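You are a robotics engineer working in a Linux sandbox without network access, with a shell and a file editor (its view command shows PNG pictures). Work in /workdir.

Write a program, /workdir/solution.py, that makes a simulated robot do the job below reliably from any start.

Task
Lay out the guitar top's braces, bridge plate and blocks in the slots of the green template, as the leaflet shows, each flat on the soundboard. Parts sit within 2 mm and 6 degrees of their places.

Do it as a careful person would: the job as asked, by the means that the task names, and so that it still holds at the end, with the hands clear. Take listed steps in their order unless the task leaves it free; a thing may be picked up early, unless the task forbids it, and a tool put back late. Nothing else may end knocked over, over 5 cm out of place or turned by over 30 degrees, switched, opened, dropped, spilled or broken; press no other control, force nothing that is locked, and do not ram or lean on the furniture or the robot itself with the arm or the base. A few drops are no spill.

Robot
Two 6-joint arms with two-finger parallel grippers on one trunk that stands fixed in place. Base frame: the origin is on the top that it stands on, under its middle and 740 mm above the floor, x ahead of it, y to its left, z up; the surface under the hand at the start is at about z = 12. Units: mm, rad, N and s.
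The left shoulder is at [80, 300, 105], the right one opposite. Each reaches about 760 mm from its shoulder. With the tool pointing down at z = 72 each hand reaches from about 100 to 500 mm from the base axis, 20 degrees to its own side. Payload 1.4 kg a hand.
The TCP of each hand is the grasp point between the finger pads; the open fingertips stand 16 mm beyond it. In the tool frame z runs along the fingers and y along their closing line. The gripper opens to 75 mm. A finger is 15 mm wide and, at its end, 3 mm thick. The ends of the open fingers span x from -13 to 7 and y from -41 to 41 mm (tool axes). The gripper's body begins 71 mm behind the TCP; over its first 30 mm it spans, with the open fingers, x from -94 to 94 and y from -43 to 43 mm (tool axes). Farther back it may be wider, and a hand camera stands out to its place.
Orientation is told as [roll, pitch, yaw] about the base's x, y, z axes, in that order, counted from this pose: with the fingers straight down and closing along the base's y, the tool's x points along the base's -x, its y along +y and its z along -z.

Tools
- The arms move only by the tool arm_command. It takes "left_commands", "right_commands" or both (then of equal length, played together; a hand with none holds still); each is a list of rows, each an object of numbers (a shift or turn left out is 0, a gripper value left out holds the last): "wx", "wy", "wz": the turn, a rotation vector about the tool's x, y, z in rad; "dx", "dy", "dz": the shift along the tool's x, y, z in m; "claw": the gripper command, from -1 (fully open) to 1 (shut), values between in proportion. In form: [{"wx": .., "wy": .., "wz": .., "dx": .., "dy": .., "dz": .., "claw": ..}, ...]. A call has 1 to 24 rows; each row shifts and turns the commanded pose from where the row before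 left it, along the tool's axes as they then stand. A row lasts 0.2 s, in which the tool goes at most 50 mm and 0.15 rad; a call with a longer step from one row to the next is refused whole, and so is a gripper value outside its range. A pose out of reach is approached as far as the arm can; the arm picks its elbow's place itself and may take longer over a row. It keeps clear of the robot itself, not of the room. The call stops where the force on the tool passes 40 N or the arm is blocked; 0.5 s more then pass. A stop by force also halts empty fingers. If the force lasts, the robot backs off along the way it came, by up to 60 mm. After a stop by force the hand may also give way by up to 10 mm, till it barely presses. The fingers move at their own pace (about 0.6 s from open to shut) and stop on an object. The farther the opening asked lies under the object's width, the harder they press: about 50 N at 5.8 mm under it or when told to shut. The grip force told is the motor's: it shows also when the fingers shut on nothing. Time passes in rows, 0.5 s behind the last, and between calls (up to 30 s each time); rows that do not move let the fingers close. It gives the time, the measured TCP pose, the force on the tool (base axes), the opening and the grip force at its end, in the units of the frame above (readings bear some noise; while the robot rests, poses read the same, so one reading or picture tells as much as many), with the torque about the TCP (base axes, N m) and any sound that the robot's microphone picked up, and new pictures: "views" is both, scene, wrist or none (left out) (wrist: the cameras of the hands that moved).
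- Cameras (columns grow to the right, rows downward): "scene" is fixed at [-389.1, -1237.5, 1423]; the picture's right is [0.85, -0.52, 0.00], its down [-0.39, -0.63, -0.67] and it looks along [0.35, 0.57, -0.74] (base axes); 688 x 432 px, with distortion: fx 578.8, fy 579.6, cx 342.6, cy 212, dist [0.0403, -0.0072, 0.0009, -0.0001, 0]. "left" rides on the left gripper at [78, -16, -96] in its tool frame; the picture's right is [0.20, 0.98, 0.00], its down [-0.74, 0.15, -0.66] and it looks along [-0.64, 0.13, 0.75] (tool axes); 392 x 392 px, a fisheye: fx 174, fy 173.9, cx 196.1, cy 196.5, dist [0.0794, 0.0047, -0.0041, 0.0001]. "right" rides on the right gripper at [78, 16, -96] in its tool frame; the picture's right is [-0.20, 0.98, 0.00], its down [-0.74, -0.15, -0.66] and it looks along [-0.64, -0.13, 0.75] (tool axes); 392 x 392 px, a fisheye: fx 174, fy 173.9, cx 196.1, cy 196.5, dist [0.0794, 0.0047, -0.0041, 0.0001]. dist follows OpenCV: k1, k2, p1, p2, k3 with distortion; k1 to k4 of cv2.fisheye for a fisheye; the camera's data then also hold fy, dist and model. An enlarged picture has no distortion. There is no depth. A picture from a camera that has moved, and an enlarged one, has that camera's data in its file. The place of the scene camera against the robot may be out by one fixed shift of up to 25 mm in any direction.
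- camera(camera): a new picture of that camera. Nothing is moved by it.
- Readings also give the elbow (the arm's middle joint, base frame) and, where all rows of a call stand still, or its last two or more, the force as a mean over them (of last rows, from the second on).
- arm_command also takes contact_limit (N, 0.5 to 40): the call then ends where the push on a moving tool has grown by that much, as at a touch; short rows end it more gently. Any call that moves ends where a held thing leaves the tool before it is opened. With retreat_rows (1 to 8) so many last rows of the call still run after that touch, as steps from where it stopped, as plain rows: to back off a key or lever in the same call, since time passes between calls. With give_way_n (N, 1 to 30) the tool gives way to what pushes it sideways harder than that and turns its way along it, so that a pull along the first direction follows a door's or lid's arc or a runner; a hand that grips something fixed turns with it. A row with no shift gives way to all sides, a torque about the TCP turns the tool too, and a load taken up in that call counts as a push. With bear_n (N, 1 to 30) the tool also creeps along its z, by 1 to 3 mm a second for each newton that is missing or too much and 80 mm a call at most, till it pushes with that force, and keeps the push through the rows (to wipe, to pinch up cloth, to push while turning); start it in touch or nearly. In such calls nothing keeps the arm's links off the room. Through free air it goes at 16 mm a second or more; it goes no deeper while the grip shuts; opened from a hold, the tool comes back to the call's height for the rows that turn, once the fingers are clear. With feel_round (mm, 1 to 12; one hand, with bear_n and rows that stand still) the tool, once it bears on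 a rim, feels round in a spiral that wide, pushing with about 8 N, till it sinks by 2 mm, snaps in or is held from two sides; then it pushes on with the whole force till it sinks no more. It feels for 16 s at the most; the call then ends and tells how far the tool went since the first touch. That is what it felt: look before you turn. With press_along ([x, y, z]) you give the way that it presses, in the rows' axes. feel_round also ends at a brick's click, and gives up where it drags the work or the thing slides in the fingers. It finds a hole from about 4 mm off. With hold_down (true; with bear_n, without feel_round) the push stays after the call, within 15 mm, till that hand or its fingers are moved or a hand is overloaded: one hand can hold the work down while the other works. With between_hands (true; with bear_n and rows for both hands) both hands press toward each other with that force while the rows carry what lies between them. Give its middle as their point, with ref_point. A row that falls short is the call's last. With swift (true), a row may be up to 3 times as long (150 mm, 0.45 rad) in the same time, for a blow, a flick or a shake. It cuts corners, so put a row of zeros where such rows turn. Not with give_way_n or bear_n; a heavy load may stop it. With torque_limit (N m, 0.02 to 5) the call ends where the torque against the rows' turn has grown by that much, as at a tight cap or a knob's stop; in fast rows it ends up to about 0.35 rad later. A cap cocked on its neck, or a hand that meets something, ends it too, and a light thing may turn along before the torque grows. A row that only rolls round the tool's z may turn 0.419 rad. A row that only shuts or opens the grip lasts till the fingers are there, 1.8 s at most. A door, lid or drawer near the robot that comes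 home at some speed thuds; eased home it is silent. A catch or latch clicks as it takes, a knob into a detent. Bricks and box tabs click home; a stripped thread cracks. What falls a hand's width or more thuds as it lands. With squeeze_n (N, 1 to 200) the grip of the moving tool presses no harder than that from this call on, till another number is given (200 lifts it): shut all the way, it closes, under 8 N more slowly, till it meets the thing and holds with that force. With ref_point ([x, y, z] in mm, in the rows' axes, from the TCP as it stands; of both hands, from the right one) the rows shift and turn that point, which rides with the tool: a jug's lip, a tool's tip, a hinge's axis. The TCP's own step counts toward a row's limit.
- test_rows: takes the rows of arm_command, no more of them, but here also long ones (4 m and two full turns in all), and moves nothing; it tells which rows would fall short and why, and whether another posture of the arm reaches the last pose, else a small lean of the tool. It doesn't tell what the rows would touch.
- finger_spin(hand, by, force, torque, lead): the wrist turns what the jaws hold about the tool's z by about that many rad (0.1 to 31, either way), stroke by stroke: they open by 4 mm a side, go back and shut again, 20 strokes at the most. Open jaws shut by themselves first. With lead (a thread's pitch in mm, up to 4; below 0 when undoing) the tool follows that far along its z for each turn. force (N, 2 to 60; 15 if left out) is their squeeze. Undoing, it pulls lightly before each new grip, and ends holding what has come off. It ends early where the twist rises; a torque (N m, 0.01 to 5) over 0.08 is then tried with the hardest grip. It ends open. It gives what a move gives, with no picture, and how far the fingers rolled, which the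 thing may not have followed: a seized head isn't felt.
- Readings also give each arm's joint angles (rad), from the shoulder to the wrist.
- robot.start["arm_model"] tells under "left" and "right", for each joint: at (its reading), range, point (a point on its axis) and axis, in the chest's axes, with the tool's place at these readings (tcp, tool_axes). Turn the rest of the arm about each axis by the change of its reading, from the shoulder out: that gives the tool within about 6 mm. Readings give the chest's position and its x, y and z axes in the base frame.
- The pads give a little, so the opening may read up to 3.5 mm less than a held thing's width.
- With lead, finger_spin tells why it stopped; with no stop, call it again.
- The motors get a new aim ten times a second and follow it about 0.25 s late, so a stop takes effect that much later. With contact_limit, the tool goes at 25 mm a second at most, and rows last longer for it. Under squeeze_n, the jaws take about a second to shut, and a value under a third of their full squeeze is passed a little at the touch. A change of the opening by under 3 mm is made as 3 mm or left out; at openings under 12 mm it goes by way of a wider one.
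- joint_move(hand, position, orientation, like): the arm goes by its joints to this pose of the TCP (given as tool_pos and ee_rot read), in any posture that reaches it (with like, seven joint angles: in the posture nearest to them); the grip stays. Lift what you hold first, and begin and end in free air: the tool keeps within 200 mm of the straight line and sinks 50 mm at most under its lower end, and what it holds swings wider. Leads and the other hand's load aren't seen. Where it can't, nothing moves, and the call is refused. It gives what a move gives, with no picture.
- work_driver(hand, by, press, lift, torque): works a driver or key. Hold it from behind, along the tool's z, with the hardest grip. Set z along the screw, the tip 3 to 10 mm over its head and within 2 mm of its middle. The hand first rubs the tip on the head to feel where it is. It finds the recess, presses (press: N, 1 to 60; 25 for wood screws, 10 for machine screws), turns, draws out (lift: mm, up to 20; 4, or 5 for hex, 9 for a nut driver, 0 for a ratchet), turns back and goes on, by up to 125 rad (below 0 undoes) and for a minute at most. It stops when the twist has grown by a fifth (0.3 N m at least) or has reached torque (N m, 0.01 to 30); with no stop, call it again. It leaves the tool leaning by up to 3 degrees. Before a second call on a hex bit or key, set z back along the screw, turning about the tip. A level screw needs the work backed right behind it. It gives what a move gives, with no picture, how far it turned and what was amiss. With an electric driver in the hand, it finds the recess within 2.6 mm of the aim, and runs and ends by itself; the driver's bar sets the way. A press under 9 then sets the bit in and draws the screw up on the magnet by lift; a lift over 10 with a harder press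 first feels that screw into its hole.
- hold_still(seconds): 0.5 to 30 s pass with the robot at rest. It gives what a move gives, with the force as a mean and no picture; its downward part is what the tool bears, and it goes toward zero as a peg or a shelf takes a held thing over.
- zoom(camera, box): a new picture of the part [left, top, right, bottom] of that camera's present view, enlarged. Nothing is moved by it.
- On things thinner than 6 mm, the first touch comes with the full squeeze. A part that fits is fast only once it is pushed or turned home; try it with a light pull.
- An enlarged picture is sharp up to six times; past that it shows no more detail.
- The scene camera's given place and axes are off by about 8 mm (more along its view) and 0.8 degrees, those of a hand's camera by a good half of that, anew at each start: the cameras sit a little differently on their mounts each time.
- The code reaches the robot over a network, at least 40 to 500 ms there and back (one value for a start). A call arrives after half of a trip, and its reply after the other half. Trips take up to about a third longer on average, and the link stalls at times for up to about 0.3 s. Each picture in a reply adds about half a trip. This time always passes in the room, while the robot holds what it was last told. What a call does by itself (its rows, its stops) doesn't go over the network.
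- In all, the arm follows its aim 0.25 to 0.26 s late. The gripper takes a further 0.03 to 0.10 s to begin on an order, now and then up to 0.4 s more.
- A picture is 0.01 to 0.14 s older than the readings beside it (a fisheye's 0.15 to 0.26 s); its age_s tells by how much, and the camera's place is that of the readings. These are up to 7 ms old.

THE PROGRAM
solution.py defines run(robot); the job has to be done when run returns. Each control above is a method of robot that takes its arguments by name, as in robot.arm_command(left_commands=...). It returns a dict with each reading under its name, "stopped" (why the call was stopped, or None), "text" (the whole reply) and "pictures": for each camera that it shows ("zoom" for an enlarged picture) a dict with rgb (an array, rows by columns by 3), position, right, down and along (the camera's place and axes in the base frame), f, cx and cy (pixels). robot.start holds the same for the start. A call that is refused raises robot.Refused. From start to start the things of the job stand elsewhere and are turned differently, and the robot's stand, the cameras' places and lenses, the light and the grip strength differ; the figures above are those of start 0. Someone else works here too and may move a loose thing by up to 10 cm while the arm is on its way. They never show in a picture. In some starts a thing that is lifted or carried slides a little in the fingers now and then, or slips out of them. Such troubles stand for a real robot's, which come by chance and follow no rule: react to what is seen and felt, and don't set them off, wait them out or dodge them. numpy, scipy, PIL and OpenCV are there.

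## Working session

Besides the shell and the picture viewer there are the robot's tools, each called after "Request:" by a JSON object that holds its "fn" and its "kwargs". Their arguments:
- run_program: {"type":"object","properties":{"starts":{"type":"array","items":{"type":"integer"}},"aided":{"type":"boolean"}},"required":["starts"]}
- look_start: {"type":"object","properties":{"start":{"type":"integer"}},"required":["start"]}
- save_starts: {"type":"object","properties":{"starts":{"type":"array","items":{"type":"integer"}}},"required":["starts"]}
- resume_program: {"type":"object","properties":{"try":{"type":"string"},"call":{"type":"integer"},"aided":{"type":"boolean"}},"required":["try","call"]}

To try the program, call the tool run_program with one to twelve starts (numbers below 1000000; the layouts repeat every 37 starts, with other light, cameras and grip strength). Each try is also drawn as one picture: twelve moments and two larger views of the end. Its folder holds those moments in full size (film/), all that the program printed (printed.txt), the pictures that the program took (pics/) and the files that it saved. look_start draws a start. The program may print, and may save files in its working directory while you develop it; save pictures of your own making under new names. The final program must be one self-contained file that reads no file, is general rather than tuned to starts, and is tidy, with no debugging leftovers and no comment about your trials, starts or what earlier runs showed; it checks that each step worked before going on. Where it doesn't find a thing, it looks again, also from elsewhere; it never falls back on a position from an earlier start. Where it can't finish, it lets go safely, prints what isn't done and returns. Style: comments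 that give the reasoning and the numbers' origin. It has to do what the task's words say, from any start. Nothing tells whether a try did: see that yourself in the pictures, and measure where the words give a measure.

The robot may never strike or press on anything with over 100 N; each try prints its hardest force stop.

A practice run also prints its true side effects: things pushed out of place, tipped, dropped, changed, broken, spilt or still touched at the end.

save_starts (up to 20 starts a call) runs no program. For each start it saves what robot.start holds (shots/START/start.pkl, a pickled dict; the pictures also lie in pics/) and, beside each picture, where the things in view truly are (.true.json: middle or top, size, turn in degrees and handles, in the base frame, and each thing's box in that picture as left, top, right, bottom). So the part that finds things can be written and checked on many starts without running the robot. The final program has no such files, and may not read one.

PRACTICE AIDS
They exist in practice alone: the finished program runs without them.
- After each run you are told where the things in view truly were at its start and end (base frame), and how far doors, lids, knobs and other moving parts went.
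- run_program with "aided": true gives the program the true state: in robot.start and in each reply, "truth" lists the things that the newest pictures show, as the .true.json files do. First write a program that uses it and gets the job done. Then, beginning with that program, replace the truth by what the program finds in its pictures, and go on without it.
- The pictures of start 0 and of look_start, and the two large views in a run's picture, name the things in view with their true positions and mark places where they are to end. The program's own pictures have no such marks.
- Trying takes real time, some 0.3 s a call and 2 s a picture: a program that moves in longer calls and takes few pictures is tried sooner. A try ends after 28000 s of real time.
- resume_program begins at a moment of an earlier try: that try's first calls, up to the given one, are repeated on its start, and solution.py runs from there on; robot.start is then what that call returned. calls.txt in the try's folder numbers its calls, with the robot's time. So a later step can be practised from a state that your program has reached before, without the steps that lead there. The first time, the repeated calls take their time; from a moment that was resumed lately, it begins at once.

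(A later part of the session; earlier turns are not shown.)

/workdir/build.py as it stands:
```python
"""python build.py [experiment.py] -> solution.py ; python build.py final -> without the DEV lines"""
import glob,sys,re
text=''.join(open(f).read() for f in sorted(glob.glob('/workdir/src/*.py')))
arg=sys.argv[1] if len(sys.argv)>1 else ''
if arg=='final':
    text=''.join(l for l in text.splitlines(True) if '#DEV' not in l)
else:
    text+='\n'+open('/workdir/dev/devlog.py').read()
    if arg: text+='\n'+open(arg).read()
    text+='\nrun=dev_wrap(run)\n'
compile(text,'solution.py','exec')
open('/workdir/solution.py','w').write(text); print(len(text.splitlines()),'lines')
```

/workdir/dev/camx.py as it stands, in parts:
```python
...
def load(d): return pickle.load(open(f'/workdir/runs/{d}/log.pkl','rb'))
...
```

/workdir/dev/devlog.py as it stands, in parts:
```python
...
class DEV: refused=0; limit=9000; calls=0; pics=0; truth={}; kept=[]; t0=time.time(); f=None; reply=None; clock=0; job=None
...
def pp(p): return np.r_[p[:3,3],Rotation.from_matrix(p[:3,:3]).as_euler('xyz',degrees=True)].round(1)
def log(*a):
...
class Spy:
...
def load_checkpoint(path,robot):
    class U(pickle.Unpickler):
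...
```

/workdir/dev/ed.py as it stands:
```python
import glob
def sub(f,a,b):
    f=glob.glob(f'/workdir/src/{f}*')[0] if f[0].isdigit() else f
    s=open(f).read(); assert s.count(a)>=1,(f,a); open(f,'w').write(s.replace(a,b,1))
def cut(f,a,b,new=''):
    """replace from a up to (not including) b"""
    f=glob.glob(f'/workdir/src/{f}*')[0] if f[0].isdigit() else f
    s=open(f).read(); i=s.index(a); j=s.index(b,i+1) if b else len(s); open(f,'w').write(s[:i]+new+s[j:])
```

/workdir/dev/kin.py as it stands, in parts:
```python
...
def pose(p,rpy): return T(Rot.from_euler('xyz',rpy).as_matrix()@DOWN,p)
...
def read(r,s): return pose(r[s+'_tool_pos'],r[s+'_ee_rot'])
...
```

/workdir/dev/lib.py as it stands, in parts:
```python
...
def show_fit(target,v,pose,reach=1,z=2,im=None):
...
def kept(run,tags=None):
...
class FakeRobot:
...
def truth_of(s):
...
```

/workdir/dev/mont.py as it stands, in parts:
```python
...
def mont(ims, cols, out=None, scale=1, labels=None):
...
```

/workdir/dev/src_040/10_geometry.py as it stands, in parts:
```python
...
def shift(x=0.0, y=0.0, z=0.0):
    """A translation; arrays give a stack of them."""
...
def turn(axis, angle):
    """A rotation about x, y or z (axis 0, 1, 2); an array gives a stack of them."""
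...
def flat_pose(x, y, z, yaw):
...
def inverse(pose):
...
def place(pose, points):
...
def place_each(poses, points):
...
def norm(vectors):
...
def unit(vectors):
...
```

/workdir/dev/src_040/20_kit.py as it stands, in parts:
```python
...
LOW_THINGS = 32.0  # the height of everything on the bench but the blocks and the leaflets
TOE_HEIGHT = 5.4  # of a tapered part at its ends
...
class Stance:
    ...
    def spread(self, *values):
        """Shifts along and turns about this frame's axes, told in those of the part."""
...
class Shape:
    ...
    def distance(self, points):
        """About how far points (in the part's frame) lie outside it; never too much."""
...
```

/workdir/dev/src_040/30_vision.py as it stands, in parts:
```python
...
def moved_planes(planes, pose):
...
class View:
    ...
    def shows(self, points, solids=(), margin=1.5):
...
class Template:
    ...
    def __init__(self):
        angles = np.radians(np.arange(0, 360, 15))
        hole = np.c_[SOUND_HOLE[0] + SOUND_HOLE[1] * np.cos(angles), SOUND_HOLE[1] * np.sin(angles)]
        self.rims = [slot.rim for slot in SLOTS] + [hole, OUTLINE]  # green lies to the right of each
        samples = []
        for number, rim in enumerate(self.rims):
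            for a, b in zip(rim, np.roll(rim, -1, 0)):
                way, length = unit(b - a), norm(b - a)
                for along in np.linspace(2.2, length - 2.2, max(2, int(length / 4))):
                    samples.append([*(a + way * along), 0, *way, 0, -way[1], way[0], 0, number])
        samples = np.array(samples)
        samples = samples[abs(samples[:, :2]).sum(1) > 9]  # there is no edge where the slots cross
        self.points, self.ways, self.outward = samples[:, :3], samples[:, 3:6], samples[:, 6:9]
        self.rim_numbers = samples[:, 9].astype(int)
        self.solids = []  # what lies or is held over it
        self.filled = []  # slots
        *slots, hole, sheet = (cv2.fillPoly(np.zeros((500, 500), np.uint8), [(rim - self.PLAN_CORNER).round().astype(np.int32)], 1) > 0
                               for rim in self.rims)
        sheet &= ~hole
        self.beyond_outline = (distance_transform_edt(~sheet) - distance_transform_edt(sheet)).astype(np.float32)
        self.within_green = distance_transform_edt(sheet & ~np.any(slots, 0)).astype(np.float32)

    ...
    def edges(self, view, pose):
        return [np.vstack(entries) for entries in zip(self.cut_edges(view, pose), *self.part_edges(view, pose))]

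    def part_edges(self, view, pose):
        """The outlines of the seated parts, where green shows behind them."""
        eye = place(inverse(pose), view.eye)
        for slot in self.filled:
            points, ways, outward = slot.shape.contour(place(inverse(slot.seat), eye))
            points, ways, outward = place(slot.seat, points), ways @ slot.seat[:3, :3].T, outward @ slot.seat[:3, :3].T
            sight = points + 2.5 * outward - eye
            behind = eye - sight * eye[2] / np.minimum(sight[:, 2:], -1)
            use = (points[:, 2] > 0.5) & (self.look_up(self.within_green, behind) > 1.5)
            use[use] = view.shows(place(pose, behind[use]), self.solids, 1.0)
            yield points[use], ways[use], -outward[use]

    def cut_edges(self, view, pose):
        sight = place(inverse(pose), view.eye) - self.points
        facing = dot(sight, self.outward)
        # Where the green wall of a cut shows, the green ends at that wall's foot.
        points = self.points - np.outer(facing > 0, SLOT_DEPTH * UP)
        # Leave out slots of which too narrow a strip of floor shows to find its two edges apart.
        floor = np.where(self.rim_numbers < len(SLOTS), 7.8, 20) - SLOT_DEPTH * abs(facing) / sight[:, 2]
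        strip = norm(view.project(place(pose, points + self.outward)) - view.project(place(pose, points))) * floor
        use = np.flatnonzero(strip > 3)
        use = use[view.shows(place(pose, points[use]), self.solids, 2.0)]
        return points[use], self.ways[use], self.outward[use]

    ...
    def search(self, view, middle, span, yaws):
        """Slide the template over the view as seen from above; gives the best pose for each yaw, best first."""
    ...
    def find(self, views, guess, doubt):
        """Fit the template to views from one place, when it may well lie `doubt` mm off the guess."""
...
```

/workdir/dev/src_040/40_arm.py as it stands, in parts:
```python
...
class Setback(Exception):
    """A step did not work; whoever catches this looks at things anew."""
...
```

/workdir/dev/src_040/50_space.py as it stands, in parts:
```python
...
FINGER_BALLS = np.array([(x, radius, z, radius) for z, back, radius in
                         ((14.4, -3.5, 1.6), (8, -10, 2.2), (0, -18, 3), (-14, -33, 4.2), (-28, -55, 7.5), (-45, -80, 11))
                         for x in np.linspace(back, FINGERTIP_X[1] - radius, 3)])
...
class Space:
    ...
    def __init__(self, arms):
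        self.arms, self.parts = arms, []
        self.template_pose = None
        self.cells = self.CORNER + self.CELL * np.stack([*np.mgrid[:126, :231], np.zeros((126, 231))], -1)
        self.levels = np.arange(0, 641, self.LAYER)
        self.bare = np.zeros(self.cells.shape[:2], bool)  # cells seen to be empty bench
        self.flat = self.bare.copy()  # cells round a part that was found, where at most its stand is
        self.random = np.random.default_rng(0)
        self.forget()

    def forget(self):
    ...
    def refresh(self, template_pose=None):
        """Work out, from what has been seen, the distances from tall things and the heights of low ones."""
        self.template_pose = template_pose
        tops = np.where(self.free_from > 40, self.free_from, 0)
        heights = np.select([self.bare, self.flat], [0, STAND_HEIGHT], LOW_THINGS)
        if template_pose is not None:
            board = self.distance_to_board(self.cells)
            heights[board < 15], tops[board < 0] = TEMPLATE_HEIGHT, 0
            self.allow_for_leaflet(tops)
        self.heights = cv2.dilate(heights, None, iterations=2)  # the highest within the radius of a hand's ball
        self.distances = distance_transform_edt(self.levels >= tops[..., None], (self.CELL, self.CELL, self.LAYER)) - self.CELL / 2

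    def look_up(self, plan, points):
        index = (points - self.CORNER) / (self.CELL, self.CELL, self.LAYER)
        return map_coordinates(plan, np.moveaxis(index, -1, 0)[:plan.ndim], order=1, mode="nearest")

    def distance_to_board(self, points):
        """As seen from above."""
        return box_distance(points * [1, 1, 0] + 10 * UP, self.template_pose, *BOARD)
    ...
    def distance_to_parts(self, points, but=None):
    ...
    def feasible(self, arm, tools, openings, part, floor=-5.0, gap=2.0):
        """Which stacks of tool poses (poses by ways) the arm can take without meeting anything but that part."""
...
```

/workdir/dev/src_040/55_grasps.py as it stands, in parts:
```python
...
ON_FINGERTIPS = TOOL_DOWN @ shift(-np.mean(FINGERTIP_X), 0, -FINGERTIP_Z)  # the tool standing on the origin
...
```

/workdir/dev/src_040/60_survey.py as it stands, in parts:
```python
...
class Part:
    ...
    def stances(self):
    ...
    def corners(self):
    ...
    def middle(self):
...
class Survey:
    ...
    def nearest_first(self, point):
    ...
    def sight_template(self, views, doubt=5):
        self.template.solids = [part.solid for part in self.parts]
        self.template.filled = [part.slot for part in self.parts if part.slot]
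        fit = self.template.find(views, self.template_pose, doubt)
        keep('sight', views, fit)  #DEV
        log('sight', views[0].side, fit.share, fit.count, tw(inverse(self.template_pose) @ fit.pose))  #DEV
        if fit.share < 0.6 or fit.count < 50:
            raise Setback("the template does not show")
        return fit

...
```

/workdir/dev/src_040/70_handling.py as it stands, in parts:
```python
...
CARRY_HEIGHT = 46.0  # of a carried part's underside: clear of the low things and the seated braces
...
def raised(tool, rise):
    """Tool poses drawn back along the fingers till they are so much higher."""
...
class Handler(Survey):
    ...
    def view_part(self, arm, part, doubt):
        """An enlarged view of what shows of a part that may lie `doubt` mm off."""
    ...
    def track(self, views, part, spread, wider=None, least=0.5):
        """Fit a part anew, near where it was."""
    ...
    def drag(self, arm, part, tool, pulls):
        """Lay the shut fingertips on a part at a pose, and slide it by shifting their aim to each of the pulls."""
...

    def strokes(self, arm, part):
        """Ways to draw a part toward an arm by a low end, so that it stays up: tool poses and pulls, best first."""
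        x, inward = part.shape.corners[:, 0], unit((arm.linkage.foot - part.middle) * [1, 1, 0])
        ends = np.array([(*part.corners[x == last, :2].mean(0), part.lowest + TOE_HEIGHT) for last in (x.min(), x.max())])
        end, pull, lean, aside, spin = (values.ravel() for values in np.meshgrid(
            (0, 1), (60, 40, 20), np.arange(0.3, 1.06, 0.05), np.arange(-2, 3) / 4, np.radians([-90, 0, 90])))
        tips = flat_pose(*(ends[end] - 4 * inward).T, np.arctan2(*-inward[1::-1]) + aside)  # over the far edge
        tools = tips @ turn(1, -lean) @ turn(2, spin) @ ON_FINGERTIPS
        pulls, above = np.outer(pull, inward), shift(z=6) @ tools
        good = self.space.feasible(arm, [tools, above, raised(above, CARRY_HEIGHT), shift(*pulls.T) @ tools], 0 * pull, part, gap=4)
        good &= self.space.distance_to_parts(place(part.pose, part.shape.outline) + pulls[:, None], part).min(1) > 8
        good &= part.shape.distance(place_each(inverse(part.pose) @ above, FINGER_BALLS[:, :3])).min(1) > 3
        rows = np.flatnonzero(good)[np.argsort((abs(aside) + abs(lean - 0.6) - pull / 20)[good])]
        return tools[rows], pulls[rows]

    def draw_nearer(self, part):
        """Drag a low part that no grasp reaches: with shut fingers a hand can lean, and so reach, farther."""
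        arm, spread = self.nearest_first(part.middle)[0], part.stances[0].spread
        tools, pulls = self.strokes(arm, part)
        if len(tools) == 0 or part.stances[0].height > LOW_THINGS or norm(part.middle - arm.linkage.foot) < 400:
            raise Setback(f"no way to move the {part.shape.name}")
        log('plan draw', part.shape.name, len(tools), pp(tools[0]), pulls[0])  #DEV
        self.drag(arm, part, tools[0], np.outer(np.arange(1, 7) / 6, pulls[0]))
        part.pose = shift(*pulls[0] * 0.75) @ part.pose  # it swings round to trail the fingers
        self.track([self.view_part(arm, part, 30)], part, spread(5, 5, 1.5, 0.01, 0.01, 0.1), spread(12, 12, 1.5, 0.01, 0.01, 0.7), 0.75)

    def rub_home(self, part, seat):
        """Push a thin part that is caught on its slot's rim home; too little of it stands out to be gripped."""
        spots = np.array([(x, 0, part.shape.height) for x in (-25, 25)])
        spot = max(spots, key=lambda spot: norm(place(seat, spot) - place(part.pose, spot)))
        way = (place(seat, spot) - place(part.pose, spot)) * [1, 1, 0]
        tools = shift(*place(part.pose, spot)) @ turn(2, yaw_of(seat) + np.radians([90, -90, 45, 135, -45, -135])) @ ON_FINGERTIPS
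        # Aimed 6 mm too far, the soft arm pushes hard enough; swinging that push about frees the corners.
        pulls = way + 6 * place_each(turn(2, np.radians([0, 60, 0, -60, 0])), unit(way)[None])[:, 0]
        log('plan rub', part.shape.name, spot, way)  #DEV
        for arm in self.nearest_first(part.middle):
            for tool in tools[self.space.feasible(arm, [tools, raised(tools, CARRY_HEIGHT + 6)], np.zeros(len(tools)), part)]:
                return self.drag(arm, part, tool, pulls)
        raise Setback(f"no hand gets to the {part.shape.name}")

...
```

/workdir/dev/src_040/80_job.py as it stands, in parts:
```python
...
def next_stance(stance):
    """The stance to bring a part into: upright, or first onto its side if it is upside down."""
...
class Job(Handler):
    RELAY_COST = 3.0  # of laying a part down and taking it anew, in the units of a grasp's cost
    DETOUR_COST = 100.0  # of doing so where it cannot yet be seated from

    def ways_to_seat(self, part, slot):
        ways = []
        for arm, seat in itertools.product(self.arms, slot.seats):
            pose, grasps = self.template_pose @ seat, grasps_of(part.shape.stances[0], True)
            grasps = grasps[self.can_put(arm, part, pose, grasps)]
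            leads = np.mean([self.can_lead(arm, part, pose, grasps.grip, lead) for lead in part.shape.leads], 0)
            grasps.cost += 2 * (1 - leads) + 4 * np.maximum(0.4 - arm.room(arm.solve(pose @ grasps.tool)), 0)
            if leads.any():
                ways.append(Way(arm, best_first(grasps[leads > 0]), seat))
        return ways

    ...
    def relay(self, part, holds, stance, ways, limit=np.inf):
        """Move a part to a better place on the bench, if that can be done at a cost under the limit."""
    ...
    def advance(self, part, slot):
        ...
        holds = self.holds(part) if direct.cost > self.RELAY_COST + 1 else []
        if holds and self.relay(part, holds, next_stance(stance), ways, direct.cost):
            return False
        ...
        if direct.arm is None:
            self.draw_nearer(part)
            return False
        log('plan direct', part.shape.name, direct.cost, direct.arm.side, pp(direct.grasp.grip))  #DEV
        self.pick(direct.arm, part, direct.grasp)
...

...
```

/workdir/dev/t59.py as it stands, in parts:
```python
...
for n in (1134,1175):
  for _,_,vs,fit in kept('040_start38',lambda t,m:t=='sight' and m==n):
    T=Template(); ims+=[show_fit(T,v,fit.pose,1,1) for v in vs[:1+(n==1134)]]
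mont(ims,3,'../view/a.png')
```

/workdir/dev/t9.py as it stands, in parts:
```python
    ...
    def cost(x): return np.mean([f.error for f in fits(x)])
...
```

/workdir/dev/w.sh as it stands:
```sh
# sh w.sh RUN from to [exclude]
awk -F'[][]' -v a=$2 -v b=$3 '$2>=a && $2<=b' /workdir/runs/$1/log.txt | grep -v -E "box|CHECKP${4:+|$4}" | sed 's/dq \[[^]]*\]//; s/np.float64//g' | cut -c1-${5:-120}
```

```bash
cd /workdir && sh dev/w.sh 040_start38 1080 1180 '' 200 | cut -c1-200 | head -40; cat runs/040_start38/cp/index.txt | tail -15; cat > dev/t60.py <<'EOF'
from sim import *
import os
cps=sorted(int(f[:-4]) for f in os.listdir('/workdir/runs/040_start38/cp') if f.endswith('.pkl'))
cp=max(c for c in cps if c<1134)
j=load_checkpoint(f'/workdir/runs/040_start38/cp/{cp}.pkl',FakeRobot(None))[0]
K=kept('040_start38',lambda t,m:t in('sight','track') and m in (1134,1175))
ims=[]
for e in K:
    if e[0]=='track': held=moved_planes(e[3].planes,e[5].pose); continue
    _,n,vs,fit=e
    T=j.template; T.solids=[p.solid for p in j.parts if p.slot]+[held]; T.filled=[p.slot for p in j.parts if p.slot]
    print(n,fit.share,fit.count,pp(inverse(j.template_pose)@fit.pose))
    for V in (vs,vs[:1],vs[1:]):
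        f=T.find(V,j.template_pose,5); print('   ',f.share,f.count,pp(inverse(j.template_pose)@f.pose))
    if n==1134: ims+=[show_fit(T,v,fit.pose,1,2) for v in vs]
print([i.shape for i in ims])
mont(ims,2,'../view/a.png')
EOF
rm -f view/a.png; cd dev && python t60.py
```

```text
[1081] sight left 0.82 466 [-0.2 2.26 -0.39 0.42 0.68 0.03]
[1084] sight left 0.6 171 [2.65 4.3 -1.07 0.38 -0.47 -0.04]
[1084] track neck block 0.78 89 [-1.1 0.6 -0.2 -0.1 -0.3 0.5] z 14.8
[1084] INSPECT neck block 2 [1.6 1. 0.4]
[1084] ===== 12 end block [706.6 283.4 2.4 -0.9 -0.1 59.6]
[1085] plan relay end block inf 5.23 left False 3.27 -0.44 15.0 [450. 400. 0. 0. 0. -45.1]
[1090] settle [0.12 0.22 -0.79 -0.16 -0.11 -0.09]
[1091] track end block 0.86 64 [2.5 4.3 -0.8 0.2 -0.1 0.4] z 1.52
[1092] glide off [0.2 0.9 3.1]  F [-4.41 0.49 0.95]
[1093] track end block 0.85 58 [0.6 0.4 -1.7 0.1 0. 0. ] z -0.19
[1094] glide off [2.7 0.4 4.3]  F [-10.3 2.6 -1. ]
[1099] shut 14.1 [1.7 4.2 0.8 -1. 0.4 -0.2]
[1101] track end block 0.79 33 [0.7 -0.5 0.9 -0.1 -2.6 -0.7] z 47.92
[1105] settle [-0.78 1.23 0.14 -0.25 -0.27 -0.12]
[1106] glide off [0.2 1.8 1.2]  F [0.6 -0.6 1.2]
[1107] glide off [0.1 1.6 0.1]  F [0. -1. 1.7]
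[1108] glide off [-0.3 1.7 0.5]  F [-1.6 -0.5 1.4]
[1109] glide off [-0.1 1.9 1.1]  F [-1. -1.1 1. ]
[1110] glide off [0.5 1.8 1.4]  F [-0.5 -0.6 1.4]
[1111] glide off [1.1 1.6 1.2]  F [-0.1 -0.4 1.7]
[1112] glide off [1.2 1.2 2.5]  F [-0.3 2.3 5.1]
[1112] laid True [0.7 2.1 0.2 0.4 -0.7 -0.1]
[1113] glide off [1.5 2.5 1.4]  F [-2.2 -2. -0.9]
[1115] ===== 12 end block [454.2 403.8 0.5 0. 0. -45.3]
[1116] plan direct end block 0.02 left [4.6 0. 57.4 180. -5. 180. ]
[1120] settle [-1.05 0.95 0.14 -0.15 -0.29 0.26]
[1121] track end block 1.0 74 [0.2 -0.1 -0.2 0.6 0.1 0.3] z 0.35
[1122] glide off [1.4 -0.4 0.5]  F [6.01 1.65 1.25]
[1123] track end block 1.0 74 [0.3 -0.3 0.1 0.1 0. 0. ] z 0.45
[1124] glide off [1.8 0.8 1.3]  F [-0.7 -0.1 1.7]
[1126] shut 14.1 [-0.1 0.1 0.9 -0. -0.1 -0.1]
[1128] track end block 1.0 46 [2.1 0.2 -12.6 0.1 -2.7 -0.3] z 34.34
[1131] glide off [0.5 -0.9 -3.3]  F [2.3 -3.2 1.1]
[1132] settle [-0.42 1.08 0.71 -0.33 -0.33 0.05]
[1134] track end block 1.0 46 [0. 0.1 -0.1 0. 0. -0.1] z 26.24
[1134] sight left 0.53 281 [3.75 -0.96 0.32 0.62 -0.85 0.23]
[1134] SETBACK the template does not show
[1137] settle [0.35 -1.19 0.67 0.06 0.08 -0.05]
[1138] glide off [-1.2 -1.3 0.4]  F [0.7 0.6 1.5]
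[1139] glide off [-0.6 -1. 0.2]  F [0.2 -0.5 2.1]
1858 3784.9 106.9 268.4
1896 3864.9 239.7 105.6
1935 3938.8 329.5 105.6
1972 4006.7 300.3 105.7
2135 4413.3 107.8 286.1
2171 4487.4 297.1 105.9
2210 4563.3 275.8 105.7
2245 4634.7 299.7 105.6
2277 4695.1 246.4 105.5
2313 4769.2 232.0 105.4
2349 4839.3 255.7 105.4
2384 4909.4 235.3 105.3
2422 4980.3 276.5 105.3
2451 5037.6 273.6 105.3
2482 5098.1 238.8 105.3
1134 0.5291902071563088 281 [ 3.7 -1.   0.3  0.6 -0.9  0.2]
    0.5291902071563088 281 [ 3.7 -1.   0.3  0.6 -0.9  0.2]
    0.5596816976127321 211 [ 4.2 -0.7  0.5  0.3 -0.8  0.2]
    0.48299319727891155 71 [ 3.7 -0.8  3.3 -0.1  0.1  0.4]
1175 0.5657620041753654 271 [ 3.4 -1.5 -0.2  0.9 -1.   0.1]
    0.5657620041753654 271 [ 3.4 -1.5 -0.2  0.9 -1.   0.1]
    0.531578947368421 202 [ 3.9 -1.3  1.   0.2 -0.3  0.6]
    0.6193548387096774 96 [ 3.3 -1.5  1.3  0.5 -0.6  0.1]
[(784, 784, 3), (784, 784, 3)]
```

View /workdir/view/a.png

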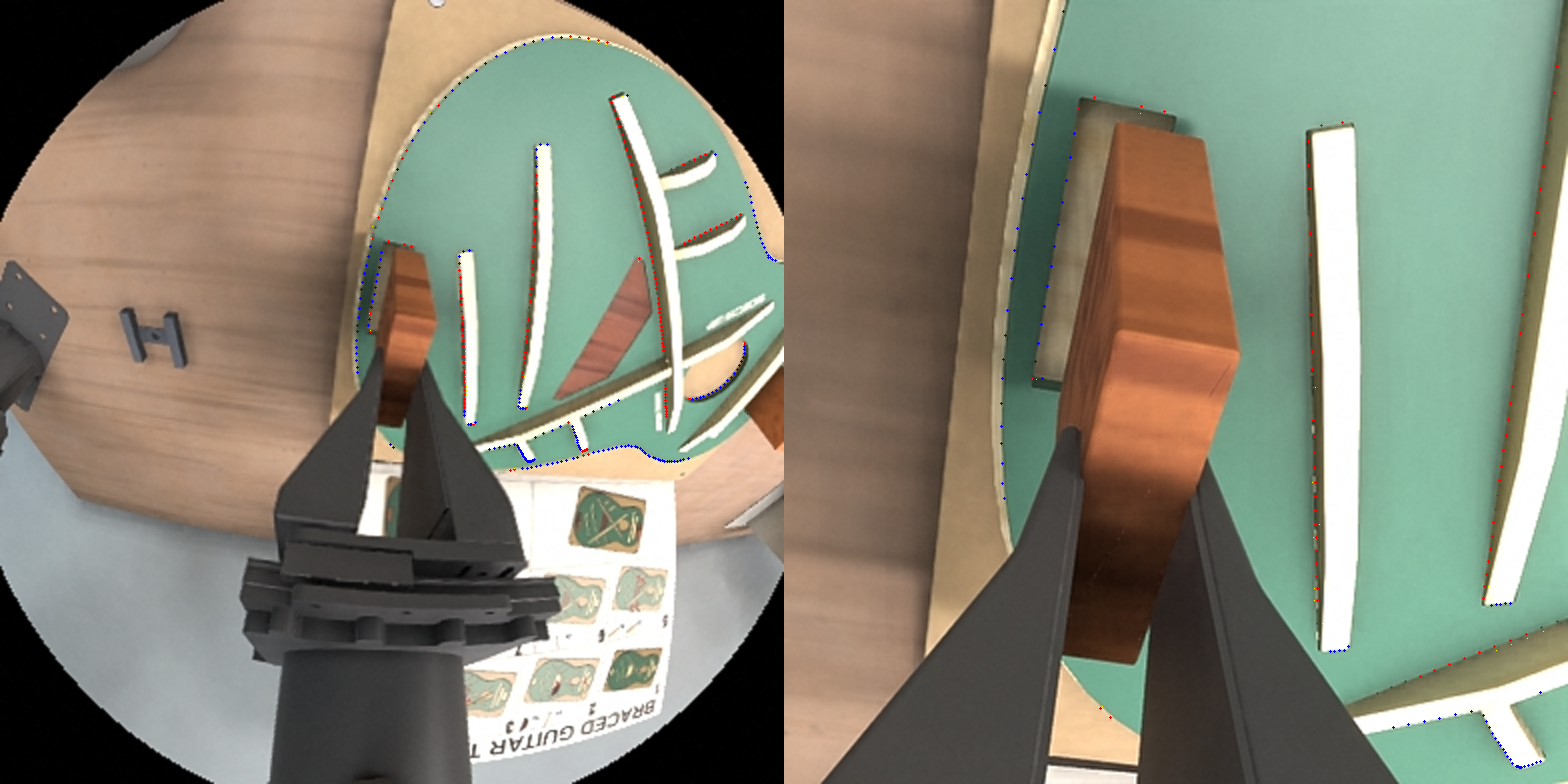

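```bash
cd /workdir && PYTHONPATH=dev python - <<'EOF'
from ed import *
sub('30','''        return [np.vstack(entries) for entries in zip(self.cut_edges(view, pose), *self.part_edges(view, pose))]

    def part_edges(self, view, pose):''','''        solids = self.solids + [moved_planes(slot.shape.planes, pose @ slot.seat) for slot in self.filled]
        return [np.vstack(entries) for entries in zip(self.cut_edges(view, pose, solids), *self.part_edges(view, pose, solids))]

    def part_edges(self, view, pose, solids):''')
sub('30','view.shows(place(pose, behind[use]), self.solids, 1.0)','view.shows(place(pose, behind[use]), solids, 1.0)')
sub('30','def cut_edges(self, view, pose):','def cut_edges(self, view, pose, solids):')
sub('30','view.shows(place(pose, points[use]), self.solids, 2.0)','view.shows(place(pose, points[use]), solids, 2.0)')
sub('30','self.solids = []  # what lies or is held over it','self.solids = []  # what lies loose on it or is held over it')
sub('60','self.template.solids = [part.solid for part in self.parts]','self.template.solids = [part.solid for part in self.parts if part.slot is None]')
EOF
cd dev && sed -i 's/T.solids=\[p.solid for p in j.parts if p.slot\]+\[held\]/T.solids=[held]/' t60.py && python t60.py; cd ..; cat runs/040_start*/printed.txt | grep ' sight ' | awk '{print int($4*20)/20}' | sort -n | uniq -c
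```

```text
1134 0.5291902071563088 281 [ 3.7 -1.   0.3  0.6 -0.9  0.2]
    0.8902027027027027 527 [ 3.8 -0.9  1.1  0.4 -0.3  0.4]
    0.9012875536480687 420 [ 4.2 -0.9  1.1  0.3 -0.2  0.3]
    0.937984496124031 121 [ 3.7 -0.8 -1.2  1.4 -1.   0.2]
1175 0.5657620041753654 271 [ 3.4 -1.5 -0.2  0.9 -1.   0.1]
    0.8658318425760286 484 [ 3.5 -1.1  0.8  0.5 -0.4  0.5]
    0.8809523809523809 370 [ 3.8 -1.2  0.9  0.2 -0.3  0.5]
    0.9347826086956522 129 [ 3.3 -0.9 -1.3  1.2 -1.   0.3]
[(784, 784, 3), (784, 784, 3)]
```

```bash
cd /workdir && cat dev/s.sh; ls runs/040_start38 | head -20; python - <<'EOF'
import glob,re
rows=[]
for f in sorted(glob.glob('/workdir/runs/0[34]*_start*/log.txt'))+sorted(glob.glob('/workdir/runs/0[34]*_start*/my/log.txt')):
    L=open(f).read().split('\n')
    for i,l in enumerate(L):
        m=re.search(r'plan relay (\D+) (inf|[\d.]+) ([\d.]+) (\w+) (True|False) ([\d.]+) (\S+)',l)
        if m and (m[5]=='False' or float(m[6])>2):
            out=[]
            for k in L[i+1:]:
                if '=====' in k or 'plan ' in k: out.append(k[k.find('[',3):][:50] if '=====' in k else 'replanned'); break
                if 'SETBACK' in k: out.append(k[k.find('SETBACK')+8:][:30])
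            if out!=['replanned']: rows.append((float(m[6]),f.split('/')[3],m[1],m[5],m[7],out))
for r in sorted(rows): print(*r)
EOF
```

```text
# sh dev/s.sh RUN [pattern] [width]
for d in /workdir/runs/$1*; do echo $d; grep -E "^\[[0-9]+\] (${2:-=====|plan|OFF|INSPECT|laid|SETB|Trace|STOP|SOUND|end:})" $d/log.txt | sed 's/np.float64//g' | cut -c1-${3:-130}; done
calls.txt
cp
film
film.png
kept.pkl
log.txt
my
pics
printed.txt
solution.py
start.pkl
0.32 030_start27 lower cross brace False -0.09 ['[212.2 79.1 -0.9 0. 0. 4.2]']
0.38 030_start33 upper cross brace False 0.17 ['[428.8 -581.4 0.3 0. 0. -101.1]']
0.5 030_start24 end block False -0.26 ['[465.1 24.5 1.7 0. 0. 29.2]']
0.73 030_start22 neck block False 0.0 ['[270.7 59. 0.4 0. 0. -175.7]']
1.06 030_start22 short finger brace False -0.44 ['[230.4 -740.9 2.3 0. 0. 3.6]']
1.11 030_start24 flat brace False 0.52 ['something lies under the finge', '[401.5 142.7 -0.4 -2.7 0.2 172. ]']
1.14 040_start68 long finger brace False -0.09 ['[118.4 129.4 1.1 0. 0. 17.1]']
1.29 040_start64 lower cross brace False 0.0 ['[347.8 47.7 1.1 0. 0. 156. ]']
1.39 040_start39 long tone bar False -0.09 ['[92.2 -760.8 -1.1 0. 0. 24. ]']
1.51 040_start40 long finger brace False -0.09 ['[107.8 -161.1 1.8 -0.6 0.3 88.8]']
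1.57 033_start26 short tone bar False -0.26 ['[331.1 -670.8 3.6 0. 0. 62.6]']
1.61 040_start42 end block False 0.35 ['[429.6 -50.1 -0.5 0. 0. -2.3]']
1.66 040_start38 short finger brace False -0.17 ['[290.9 -219.5 0.2 0. 0. 110.2]']
1.66 040_start43 upper cross brace False -0.35 ['[80.9 -650.2 1. 0. 0. 150.9]']
1.84 033_start23 short tone bar False -0.26 ['[248.3 -709.4 1.9 0. 0. 36. ]']
1.91 040_start38 long finger brace False -0.35 ['[43.1 -100.7 1.2 0. -0. 84.1]']
2.0 040_start39 long finger brace False 0.52 ['[441.4 53.8 0. 0. 0. 157.5]']
2.0 040_start60 short tone bar False -0.35 ['[219. -733.2 1.3 0. 0. -7.1]']
2.08 033_start27 end block True 0.52 ['[381.5 -94.9 1.6 0. 0. -24.7]']
2.12 033_start36 neck block True 0.61 ['[531.9 -118.7 0.1 0. 0. 46.2]']
2.12 040_start60 long finger brace True 0.61 ['[202.3 -628.4 4. 90. 0. -57.7]']
2.28 033_start34 neck block True 0.87 ['[505.7 52. -0.1 0. 0. -168.9]']
2.34 040_start71 neck block True 0.87 ['[544.4 80.1 -0.6 0. 0. -28.8]']
2.46 036_start23 long finger brace True 0.7 ['[370.6 -661.7 0.4 0. 0. 67.4]']
2.58 040_start37 transverse bar False -0.09 ['something lies under the finge', '[326.7 -27.9 1.7 0.1 -0.1 179.7]']
2.85 040_start60 long finger brace True 0.79 ['[140.6 -528.1 0.9 0.1 -0.5 -75.4]']
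2.95 033_start28 short finger brace False 0.0 ['[179. -11.1 1.2 0. 0. 21. ]']
3.03 033_start27 long finger brace False 0.79 ['[466.8 -622.1 0.4 0. 0. -178. ]']
3.2 040_start64 long finger brace False 0.79 ['[262.6 -672.5 1.5 0. 0. -0. ]']
3.27 040_start38 end block False -0.44 ['[454.2 403.8 0.5 0. 0. -45.3]']
3.29 030_start27 flat brace False 0.0 ['the flat brace is not where it', '[150.7 -56.7 2.2 -1.4 -1. 6.5]']
3.4 030_start27 long tone bar False -0.35 ['[179.5 -750. 3.2 0. 0. 172.7]']
3.48 040_start39 short finger brace False -0.17 ['the short finger brace is not ', '[454. -63.8 -4. -0.2 0.6 147.4]']
3.55 033_start28 long finger brace False 0.79 ['[480.5 -520.3 0.8 0. 0. -130.8]']
4.02 040_start38 transverse bar False 0.79 ['[492.9 399.2 -0.5 0. 0. 137.5]']
4.29 030_start22 upper cross brace False -0.09 ['[38. -569.6 4.2 0. 0. 121.9]']
4.29 033_start27 flat brace False 0.0 ['the fingers missed the flat br', '[232.7 -88. 3.8 -26.5 0.2 6.6]']
4.31 033_start29 flat brace False -0.09 ['the fingers missed the flat br', '[243.2 67.2 1. 3.8 -0.4 7.1]']
4.38 033_start27 long tone bar False -0.35 ['[209.9 -669.9 2.3 0. 0. -8.4]']
4.42 033_start27 flat brace False 0.0 ['the fingers missed the flat br', '[233.3 -98.2 2.5 -25.8 -1.4 5. ]']
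4.47 040_start38 transverse bar False -0.17 ['the fingers missed the transve', '[706.9 384.7 1.2 -0.5 -0. 139.3]']
4.5 040_start64 long tone bar False -0.26 ['[225.6 -732.7 -0.8 0. 0. 33.3]']
4.55 033_start23 short finger brace False 0.61 ['[350. -702.1 0.4 0. 0. -58.7]']
5.12 033_start36 long finger brace False 0.7 ['[193.4 -755.4 1.5 0. 0. -50.4]']
5.66 040_start41 neck block False 0.17 ['[168.5 60.1 0.2 0. 0. 174. ]']
6.06 040_start40 upper cross brace False -0.09 ['[277.9 -608.6 0.7 0. 0. 144.9]']
6.12 030_start27 long finger brace False 0.87 ['the fingers missed the long fi', '[506.1 -832.8 5.7 89.7 0.3 -61.5]']
6.21 033_start31 lower cross brace False 0.44 ['the lower cross brace is not w', '[436.6 187. 2.2 0.2 -0.3 -2. ]']
6.73 040_start41 flat brace False 0.17 ['the fingers missed the flat br', '[142.5 164.4 0.4 5.9 -1. 0.9]']
7.77 040_start44 long finger brace False 0.79 ['the fingers missed the long fi', '[640.2 -66.6 4.6 90.4 -0.1 116.6]']
10.14 040_start42 long tone bar False 0.0 ['[219.1 -682.5 2.4 0. 0. 19.1]']
```

```bash
cd /workdir && PYTHONPATH=dev python - <<'EOF'
from ed import *
cut('70','    def strokes(self, arm, part):','    def rub_home(','''    def strokes(self, arm, part):
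        """Ways to draw a part toward an arm, as tool poses and pulls, best first.

        So that it stays up, it is drawn by its back only if it points that way, and else by a low end.
        """
        x, inward = part.shape.corners[:, 0], unit((arm.linkage.foot - part.middle) * [1, 1, 0])
        if abs(inward @ part.pose[:3, 0]) > 0.85:
            spots = np.array([(*part.middle[:2], part.corners[:, 2].max())])
        else:  # the fingertips go over the end's far edge
            spots = np.array([(*part.corners[x == last, :2].mean(0), part.lowest + TOE_HEIGHT) for last in (x.min(), x.max())]) - 4 * inward
        spot, pull, lean, aside, spin = (values.ravel() for values in np.meshgrid(
            range(len(spots)), (60, 40, 20), np.arange(0.3, 1.06, 0.05), np.arange(-2, 3) / 4, np.radians([-90, 0, 90])))
        tools = flat_pose(*spots[spot].T, np.arctan2(*-inward[1::-1]) + aside) @ turn(1, -lean) @ turn(2, spin) @ ON_FINGERTIPS
        pulls, above = np.outer(pull, inward), shift(z=6) @ tools
        good = self.space.feasible(arm, [tools, above, raised(above, CARRY_HEIGHT), shift(*pulls.T) @ tools], 0 * pull, part, gap=4)
        good &= self.space.distance_to_parts(place(part.pose, part.shape.outline) + pulls[:, None], part).min(1) > 8
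        good &= part.shape.distance(place_each(inverse(part.pose) @ above, FINGER_BALLS[:, :3])).min(1) > 3
        rows = np.flatnonzero(good)[np.argsort((abs(aside) + abs(lean - 0.6) - abs(spin) / 4 - pull / 20)[good])]
        return list(zip(tools[rows], pulls[rows]))

    def draw_nearer(self, part):
        """Drag a low part from afar, if that can be done: with shut fingers a hand can lean, and so reach, farther."""
        stance = part.stances[0]
        for arm in self.nearest_first(part.middle) * int(stance.height < LOW_THINGS):
            for tool, pull in self.strokes(arm, part)[:int(norm(part.middle - arm.linkage.foot) > 450)]:
                log('plan draw', part.shape.name, arm.side, pp(tool), pull)  #DEV
                self.drag(arm, part, tool, np.outer(np.arange(1, 7) / 6, pull))
                part.pose = shift(*pull * 0.75) @ part.pose  # it swings round to trail the fingers
                self.track([self.view_part(arm, part, 30)], part, stance.spread(5, 5, 1.5, 0.01, 0.01, 0.1),
                           stance.spread(12, 12, 1.5, 0.01, 0.01, 0.7), least=0.75)
                return True
        return False

''')
EOF
cat > dev/t61.py <<'EOF'
from sim import *
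for run,cp,name in (('040_start44',401,'long finger'),('040_start44',523,'long finger'),('040_start60',795,'short finger'),('033_start28',424,'long finger')):
    j=load_checkpoint(f'/workdir/runs/{run}/cp/{cp}.pkl',FakeRobot(None))[0]; sp=j.space
    p=max((p for p in j.parts if name in p.shape.name and p.slot is None),key=lambda p:min(norm(p.middle-a.linkage.foot) for a in j.arms))
    print(run,pp(p.pose),pp(j.template_pose),[(t['centre'],t['yaw']) for t in truth_of(int(run[9:])%37) if t['name']=='leaflet'])
    for a in j.arms:
        s=j.strokes(a,p); print('  ',a.side,norm(p.middle-a.linkage.foot).round(),(unit((a.linkage.foot-p.middle)*[1,1,0])@p.pose[:3,0]).round(2),len(s),s and (pp(s[0][0]),s[0][1]), s and sp.distance_to_board(p.corners+s[0][1]).min())
EOF
cd dev; python t61.py; cat e22.py
```

```text
040_start44 [633.6 -63.2  -3.8   0.1   0.2 116.5] [ 347.7 -333.5   18.9    0.     0.   -90. ] []
   left 679.0 0.86 3 (array([ 625.5,  -56.8,   20.5, -139.9,   -0. , -122.3]), array([-50.7 ,  32.09,  -0.  ])) 120.84275682769075
   right 621.0 0.07 0 [] []
040_start44 [640.2 -66.6   4.6  90.4  -0.1 116.6] [ 347.7 -333.5   18.9    0.     0.   -90. ] []
   left 690.0 0.85 25 (array([ 635.9,  -56.8,   18.7, -131.3,    0. , -121.9]), array([-50.96,  31.67,  -0.  ])) 126.2383571324198
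   right 632.0 0.08 0 [] []
040_start60 [ 593.8 -558.5    1.3   -0.4    0.3    8.2] [ 351.1 -326.8   18.9    0.     0.   -89.6] []
   left 1011.0 -0.4 0 [] []
   right 593.0 -0.83 1 (array([ 566.8, -564.6,   18.3,  137. ,    0. ,   92.8]), array([-53.99,  26.17,  -0.  ])) 7.899168054291181
033_start28 [ 637.8 -538.3    6.2    2.9   -8.7 -148.3] [ 346.  -234.7   18.9    0.     0.   -90.4] []
   left 1018.0 0.05 0 [] []
   right 625.0 0.58 0 [] []
def run(robot):
    job=restore(robot)[0]
    job.fill(job.open_slots()[0])
    print([s.shape.name for s in job.open_slots()])
```

```bash
cd /workdir && PYTHONPATH=dev python - <<'EOF'
from ed import *
sub('70','''        if abs(inward @ part.pose[:3, 0]) > 0.85:
            spots = np.array([(*part.middle[:2], part.corners[:, 2].max())])
        else:  # the fingertips go over the end's far edge
            spots = np.array([(*part.corners[x == last, :2].mean(0), part.lowest + TOE_HEIGHT) for last in (x.min(), x.max())]) - 4 * inward
''','''        lengthwise = part.pose[:3, 0] * [1, 1, 0] * (inward @ part.pose[:3, 0])
        if norm(lengthwise) > 0.8:
            way, spots = unit(lengthwise), np.array([(*part.middle[:2], part.corners[:, 2].max())])
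        else:
            ends = [(*part.corners[x == last, :2].mean(0), part.lowest + TOE_HEIGHT) for last in (x.min(), x.max())]
            way, spots = inward, ends - 4 * inward  # over the far edge
''')
sub('70','pulls, above = np.outer(pull, inward), shift(z=6) @ tools','pulls, above = np.outer(pull, way), shift(z=6) @ tools')
sub('70','''        good &= self.space.distance_to_parts(place(part.pose, part.shape.outline) + pulls[:, None], part).min(1) > 8
''','''        outlines = place(part.pose, part.shape.outline) + pulls[:, None]
        good &= np.minimum(self.space.distance_to_parts(outlines, part), self.space.distance_to_board(outlines)).min(1) > 8
''')
sub('50','''        self.random = np.random.default_rng(0)
        self.forget()
''','''        self.slack = np.zeros(self.bare.shape)  # how far an arm may go into what was not seen to be free
        self.random = np.random.default_rng(0)
        self.forget()
''')
sub('50','''(self.CELL, self.CELL, self.LAYER)) - self.CELL / 2
''','''(self.CELL, self.CELL, self.LAYER)) - self.CELL / 2
        self.distances += self.slack[..., None] * (self.distances > 0)

    def dare(self, point):
        """Let the arms go closer to the tall things round a point; the plan has these up to three cells too large."""
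        self.slack = np.minimum(self.slack + self.CELL * (norm(self.cells - point) < 200), 3 * self.CELL)
        self.refresh(self.template_pose)
''')
sub('50','how far an arm may go into what was not seen to be free','how much closer an arm may go to what was not seen to be free')
sub('80','''        if holds and self.relay(part, holds, next_stance(stance), ways, direct.cost):''','''        if min([direct.cost] + [grasps.cost[0] for _, grasps in holds]) > self.AWKWARD_COST and self.draws[slot] < 5:
            self.draws[slot] += 1
            if self.draw_nearer(part):
                return False
        if holds and self.relay(part, holds, next_stance(stance), ways, direct.cost):''')
sub('80','''            self.draw_nearer(part)
            return False
        log''','''            self.space.dare(part.middle)
            raise Setback(f"no way to move the {part.shape.name}")
        log''')
sub('80','''    DETOUR_COST = 100.0  # of doing so where it cannot yet be seated from
''','''    DETOUR_COST = 100.0  # of doing so where it cannot yet be seated from
    AWKWARD_COST = 4.5  # a grasp that costs more meets a small part so slantwise that it may topple it

    def __init__(self, robot):
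        super().__init__(robot)
        self.draws = collections.Counter()  # how often the part for each slot was to be drawn nearer
''')
EOF
cat dev/devlog.py | sed -n 1,200p | grep -n "def load_checkpoint" -A22
```

```text
65:def load_checkpoint(path,robot):
66-    class U(pickle.Unpickler):
67-        def persistent_load(s,p):
68-            return robot if p[0]=='robot' else [x for x in globals().values() if isinstance(x,Shape) and x.name==p[1]][0] if p[0]=='shape' else SLOTS[p[1]] if p[0]=='slot' else globals()[p[1]]
69-    return U(open(path,'rb')).load()
70-def restore(robot):
71-    import glob
72-    st=robot.start
73-    if st['clock']<1: return None,None
74-    best=[]
75-    for f in sorted(glob.glob('/workdir/runs/*/cp/index.txt'))[::-1]:
76-        for l in open(f):
77-            n,c,a,b=l.split(); best.append((round(abs(float(c)-st['clock'])/10+abs(float(a)-st['left_tool_pos'][0])+abs(float(b)-st['right_tool_pos'][0]),3),len(best),f.replace('index.txt',n+'.pkl')))
78-    d,_,path=min(best); job,extra,DEV.calls,_=load_checkpoint(path,robot); log('restored',path,d); job.__class__=Job; return job,extra
79-def layout_truth():
80-    import glob,re
81-    s=int(re.search(r'start(\d+)',os.getcwd()).group(1))%37; T={}
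82-    for f in glob.glob(f'/workdir/shots/{s}/pics/*.true.json'):
83-        for t in json.load(open(f))['things']:
84-            if 'centre' in t: T[t['name'],tuple(t['centre'])]=t
85-    return true_parts(list(T.values()))
86-def compare(parts):
87-    T=layout_truth()
```

```bash
cd /workdir && python - <<'EOF'
s=open('dev/devlog.py').read()
s=s.replace("    return U(open(path,'rb')).load()\n","""    r=U(open(path,'rb')).load(); r[0].__dict__.setdefault('draws',collections.Counter()); r[0].space.__dict__.setdefault('slack',np.zeros(r[0].space.bare.shape))
    return r
""")
open('dev/devlog.py','w').write(s)
EOF
cd dev; python t61.py; cd ..; python build.py dev/e22.py
```

```text
040_start44 [633.6 -63.2  -3.8   0.1   0.2 116.5] [ 347.7 -333.5   18.9    0.     0.   -90. ] []
   left 679.0 0.86 3 (array([ 625.5,  -56.8,   20.5, -139.9,   -0. , -122.3]), array([-26.78,  53.69,  -0.  ])) 153.04713026380722
   right 621.0 0.07 0 [] []
040_start44 [640.2 -66.6   4.6  90.4  -0.1 116.6] [ 347.7 -333.5   18.9    0.     0.   -90. ] []
   left 690.0 0.85 26 (array([637.3, -56.8,  19.9, 137. ,   0. ,  43.8]), array([-26.88,  53.64,   0.  ])) 158.83107717489452
   right 632.0 0.08 0 [] []
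040_start60 [ 593.8 -558.5    1.3   -0.4    0.3    8.2] [ 351.1 -326.8   18.9    0.     0.   -89.6] []
   left 1011.0 -0.4 0 [] []
   right 593.0 -0.83 21 (array([ 584.9, -559.9,   26.6,  145.6,    0. ,   92.8]), array([-59.39,  -8.54,   0.  ])) 11.135990229330385
033_start28 [ 637.8 -538.3    6.2    2.9   -8.7 -148.3] [ 346.  -234.7   18.9    0.     0.   -90.4] []
   left 1018.0 0.05 0 [] []
   right 625.0 0.58 0 [] []
2561 lines
```

Request:
{"fn": "resume_program", "kwargs": {"try": "040_start44", "call": 401}}

```text
start 44: the program ran to its end; ended at 1113 s after 118 calls; force stops 0; side effects: none; picture: runs/041_start44/film.png
truly, at the start (base frame, mm): lower cross brace middle [256.0, -82.0, 8.0], turned -3.0 degrees; upper cross brace middle [95.0, -588.0, 8.0], turned 90.0 degrees; transverse bar middle [190.0, 73.0, 8.0], turned -19.0 degrees; flat brace middle [343.0, -33.0, 3.0], turned 1.0 degrees; long tone bar middle [371.0, -672.0, 7.0], turned 82.0 degrees; short tone bar middle [285.0, -739.0, 7.0], turned 89.0 degrees; long finger brace middle [640.0, -62.0, 6.0], turned -63.0 degrees; short finger brace middle [297.0, -117.0, 6.0], turned 13.0 degrees; long finger brace middle [100.0, -788.0, 6.0], turned 107.0 degrees; short finger brace middle [48.0, -604.0, 6.0], turned -165.0 degrees; bridge plate middle [419.0, -697.0, 10.0], turned 0.0 degrees; neck block middle [508.0, 110.0, 29.0], turned 103.0 degrees; end block middle [466.0, 28.0, 33.0], turned -36.0 degrees; pickup cover middle [429.0, 240.0, 12.0], turned -95.0 degrees; maple spacer middle [359.0, 285.0, 5.0], turned -93.0 degrees; pole piece middle [299.0, 295.0, 19.0], turned -90.0 degrees
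truly, at the end (base frame, mm): lower cross brace middle [382.0, -358.0, 23.0], turned -45.0 degrees; upper cross brace middle [326.0, -359.0, 23.0], turned -135.0 degrees; transverse bar middle [190.0, 73.0, 8.0], turned -19.0 degrees; flat brace middle [354.0, -193.0, 18.0], turned 0.0 degrees; long tone bar middle [371.0, -672.0, 7.0], turned 82.0 degrees; short tone bar middle [285.0, -739.0, 7.0], turned 89.0 degrees; long finger brace middle [440.0, -363.0, 21.0], turned 45.0 degrees; short finger brace middle [297.0, -117.0, 6.0], turned 13.0 degrees; long finger brace middle [100.0, -788.0, 6.0], turned 107.0 degrees; short finger brace middle [48.0, -604.0, 6.0], turned -165.0 degrees; bridge plate middle [354.0, -390.0, 17.0], turned -90.0 degrees; neck block middle [508.0, 110.0, 29.0], turned 103.0 degrees; end block middle [466.0, 28.0, 33.0], turned -36.0 degrees; leaflet middle [624.0, -338.0, 133.0], turned -87.0 degrees; bar magnet middle [247.0, 430.0, 5.0], turned -86.0 degrees; pole piece middle [254.0, 295.0, 19.0], turned -90.0 degrees
['short finger brace', 'long finger brace', 'short finger brace', 'long tone bar', 'short tone bar', 'transverse bar', 'neck block', 'end block']
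```

Request:
{"fn": "resume_program", "kwargs": {"try": "040_start60", "call": 795}}

```text
start 60: the program ran to its end; ended at 1837 s after 186 calls; force stops 0; side effects: none; picture: runs/042_start60/film.png
truly, at the start (base frame, mm): lower cross brace middle [300.0, -97.0, 8.0], turned 178.0 degrees; upper cross brace middle [286.0, -618.0, 8.0], turned 1.0 degrees; transverse bar middle [122.0, 54.0, 8.0], turned 105.0 degrees; flat brace middle [292.0, -56.0, 3.0], turned 3.0 degrees; long tone bar middle [86.0, -680.0, 7.0], turned 18.0 degrees; short tone bar middle [276.0, -816.0, 7.0], turned 33.0 degrees; long finger brace middle [144.0, -188.0, 6.0], turned -94.0 degrees; short finger brace middle [480.0, -43.0, 6.0], turned 75.0 degrees; long finger brace middle [617.0, -694.0, 6.0], turned -112.0 degrees; short finger brace middle [592.0, -564.0, 6.0], turned 6.0 degrees; bridge plate middle [419.0, -697.0, 10.0], turned 0.0 degrees; neck block middle [271.0, 46.0, 29.0], turned 63.0 degrees; end block middle [496.0, 50.0, 33.0], turned -47.0 degrees; pickup cover middle [429.0, 240.0, 12.0], turned -95.0 degrees; maple spacer middle [359.0, 285.0, 5.0], turned -93.0 degrees; pole piece middle [299.0, 295.0, 19.0], turned -90.0 degrees
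truly, at the end (base frame, mm): lower cross brace middle [382.0, -358.0, 23.0], turned -45.0 degrees; upper cross brace middle [326.0, -359.0, 23.0], turned -135.0 degrees; transverse bar middle [122.0, 54.0, 8.0], turned 105.0 degrees; flat brace middle [353.0, -193.0, 18.0], turned 180.0 degrees; long tone bar middle [86.0, -680.0, 7.0], turned 18.0 degrees; short tone bar middle [276.0, -816.0, 7.0], turned 33.0 degrees; long finger brace middle [440.0, -363.0, 21.0], turned 45.0 degrees; short finger brace middle [466.0, -402.0, 21.0], turned 45.0 degrees; long finger brace middle [267.0, -362.0, 21.0], turned 135.0 degrees; short finger brace middle [242.0, -402.0, 21.0], turned 135.0 degrees; bridge plate middle [354.0, -389.0, 17.0], turned -91.0 degrees; neck block middle [271.0, 46.0, 29.0], turned 63.0 degrees; end block middle [496.0, 50.0, 33.0], turned -47.0 degrees; bar magnet middle [247.0, 430.0, 5.0], turned -86.0 degrees; pickup base plate middle [254.0, 595.0, 18.0], turned -90.0 degrees; pole piece middle [254.0, 295.0, 19.0], turned -90.0 degrees
['long tone bar', 'short tone bar', 'transverse bar', 'neck block', 'end block']
```

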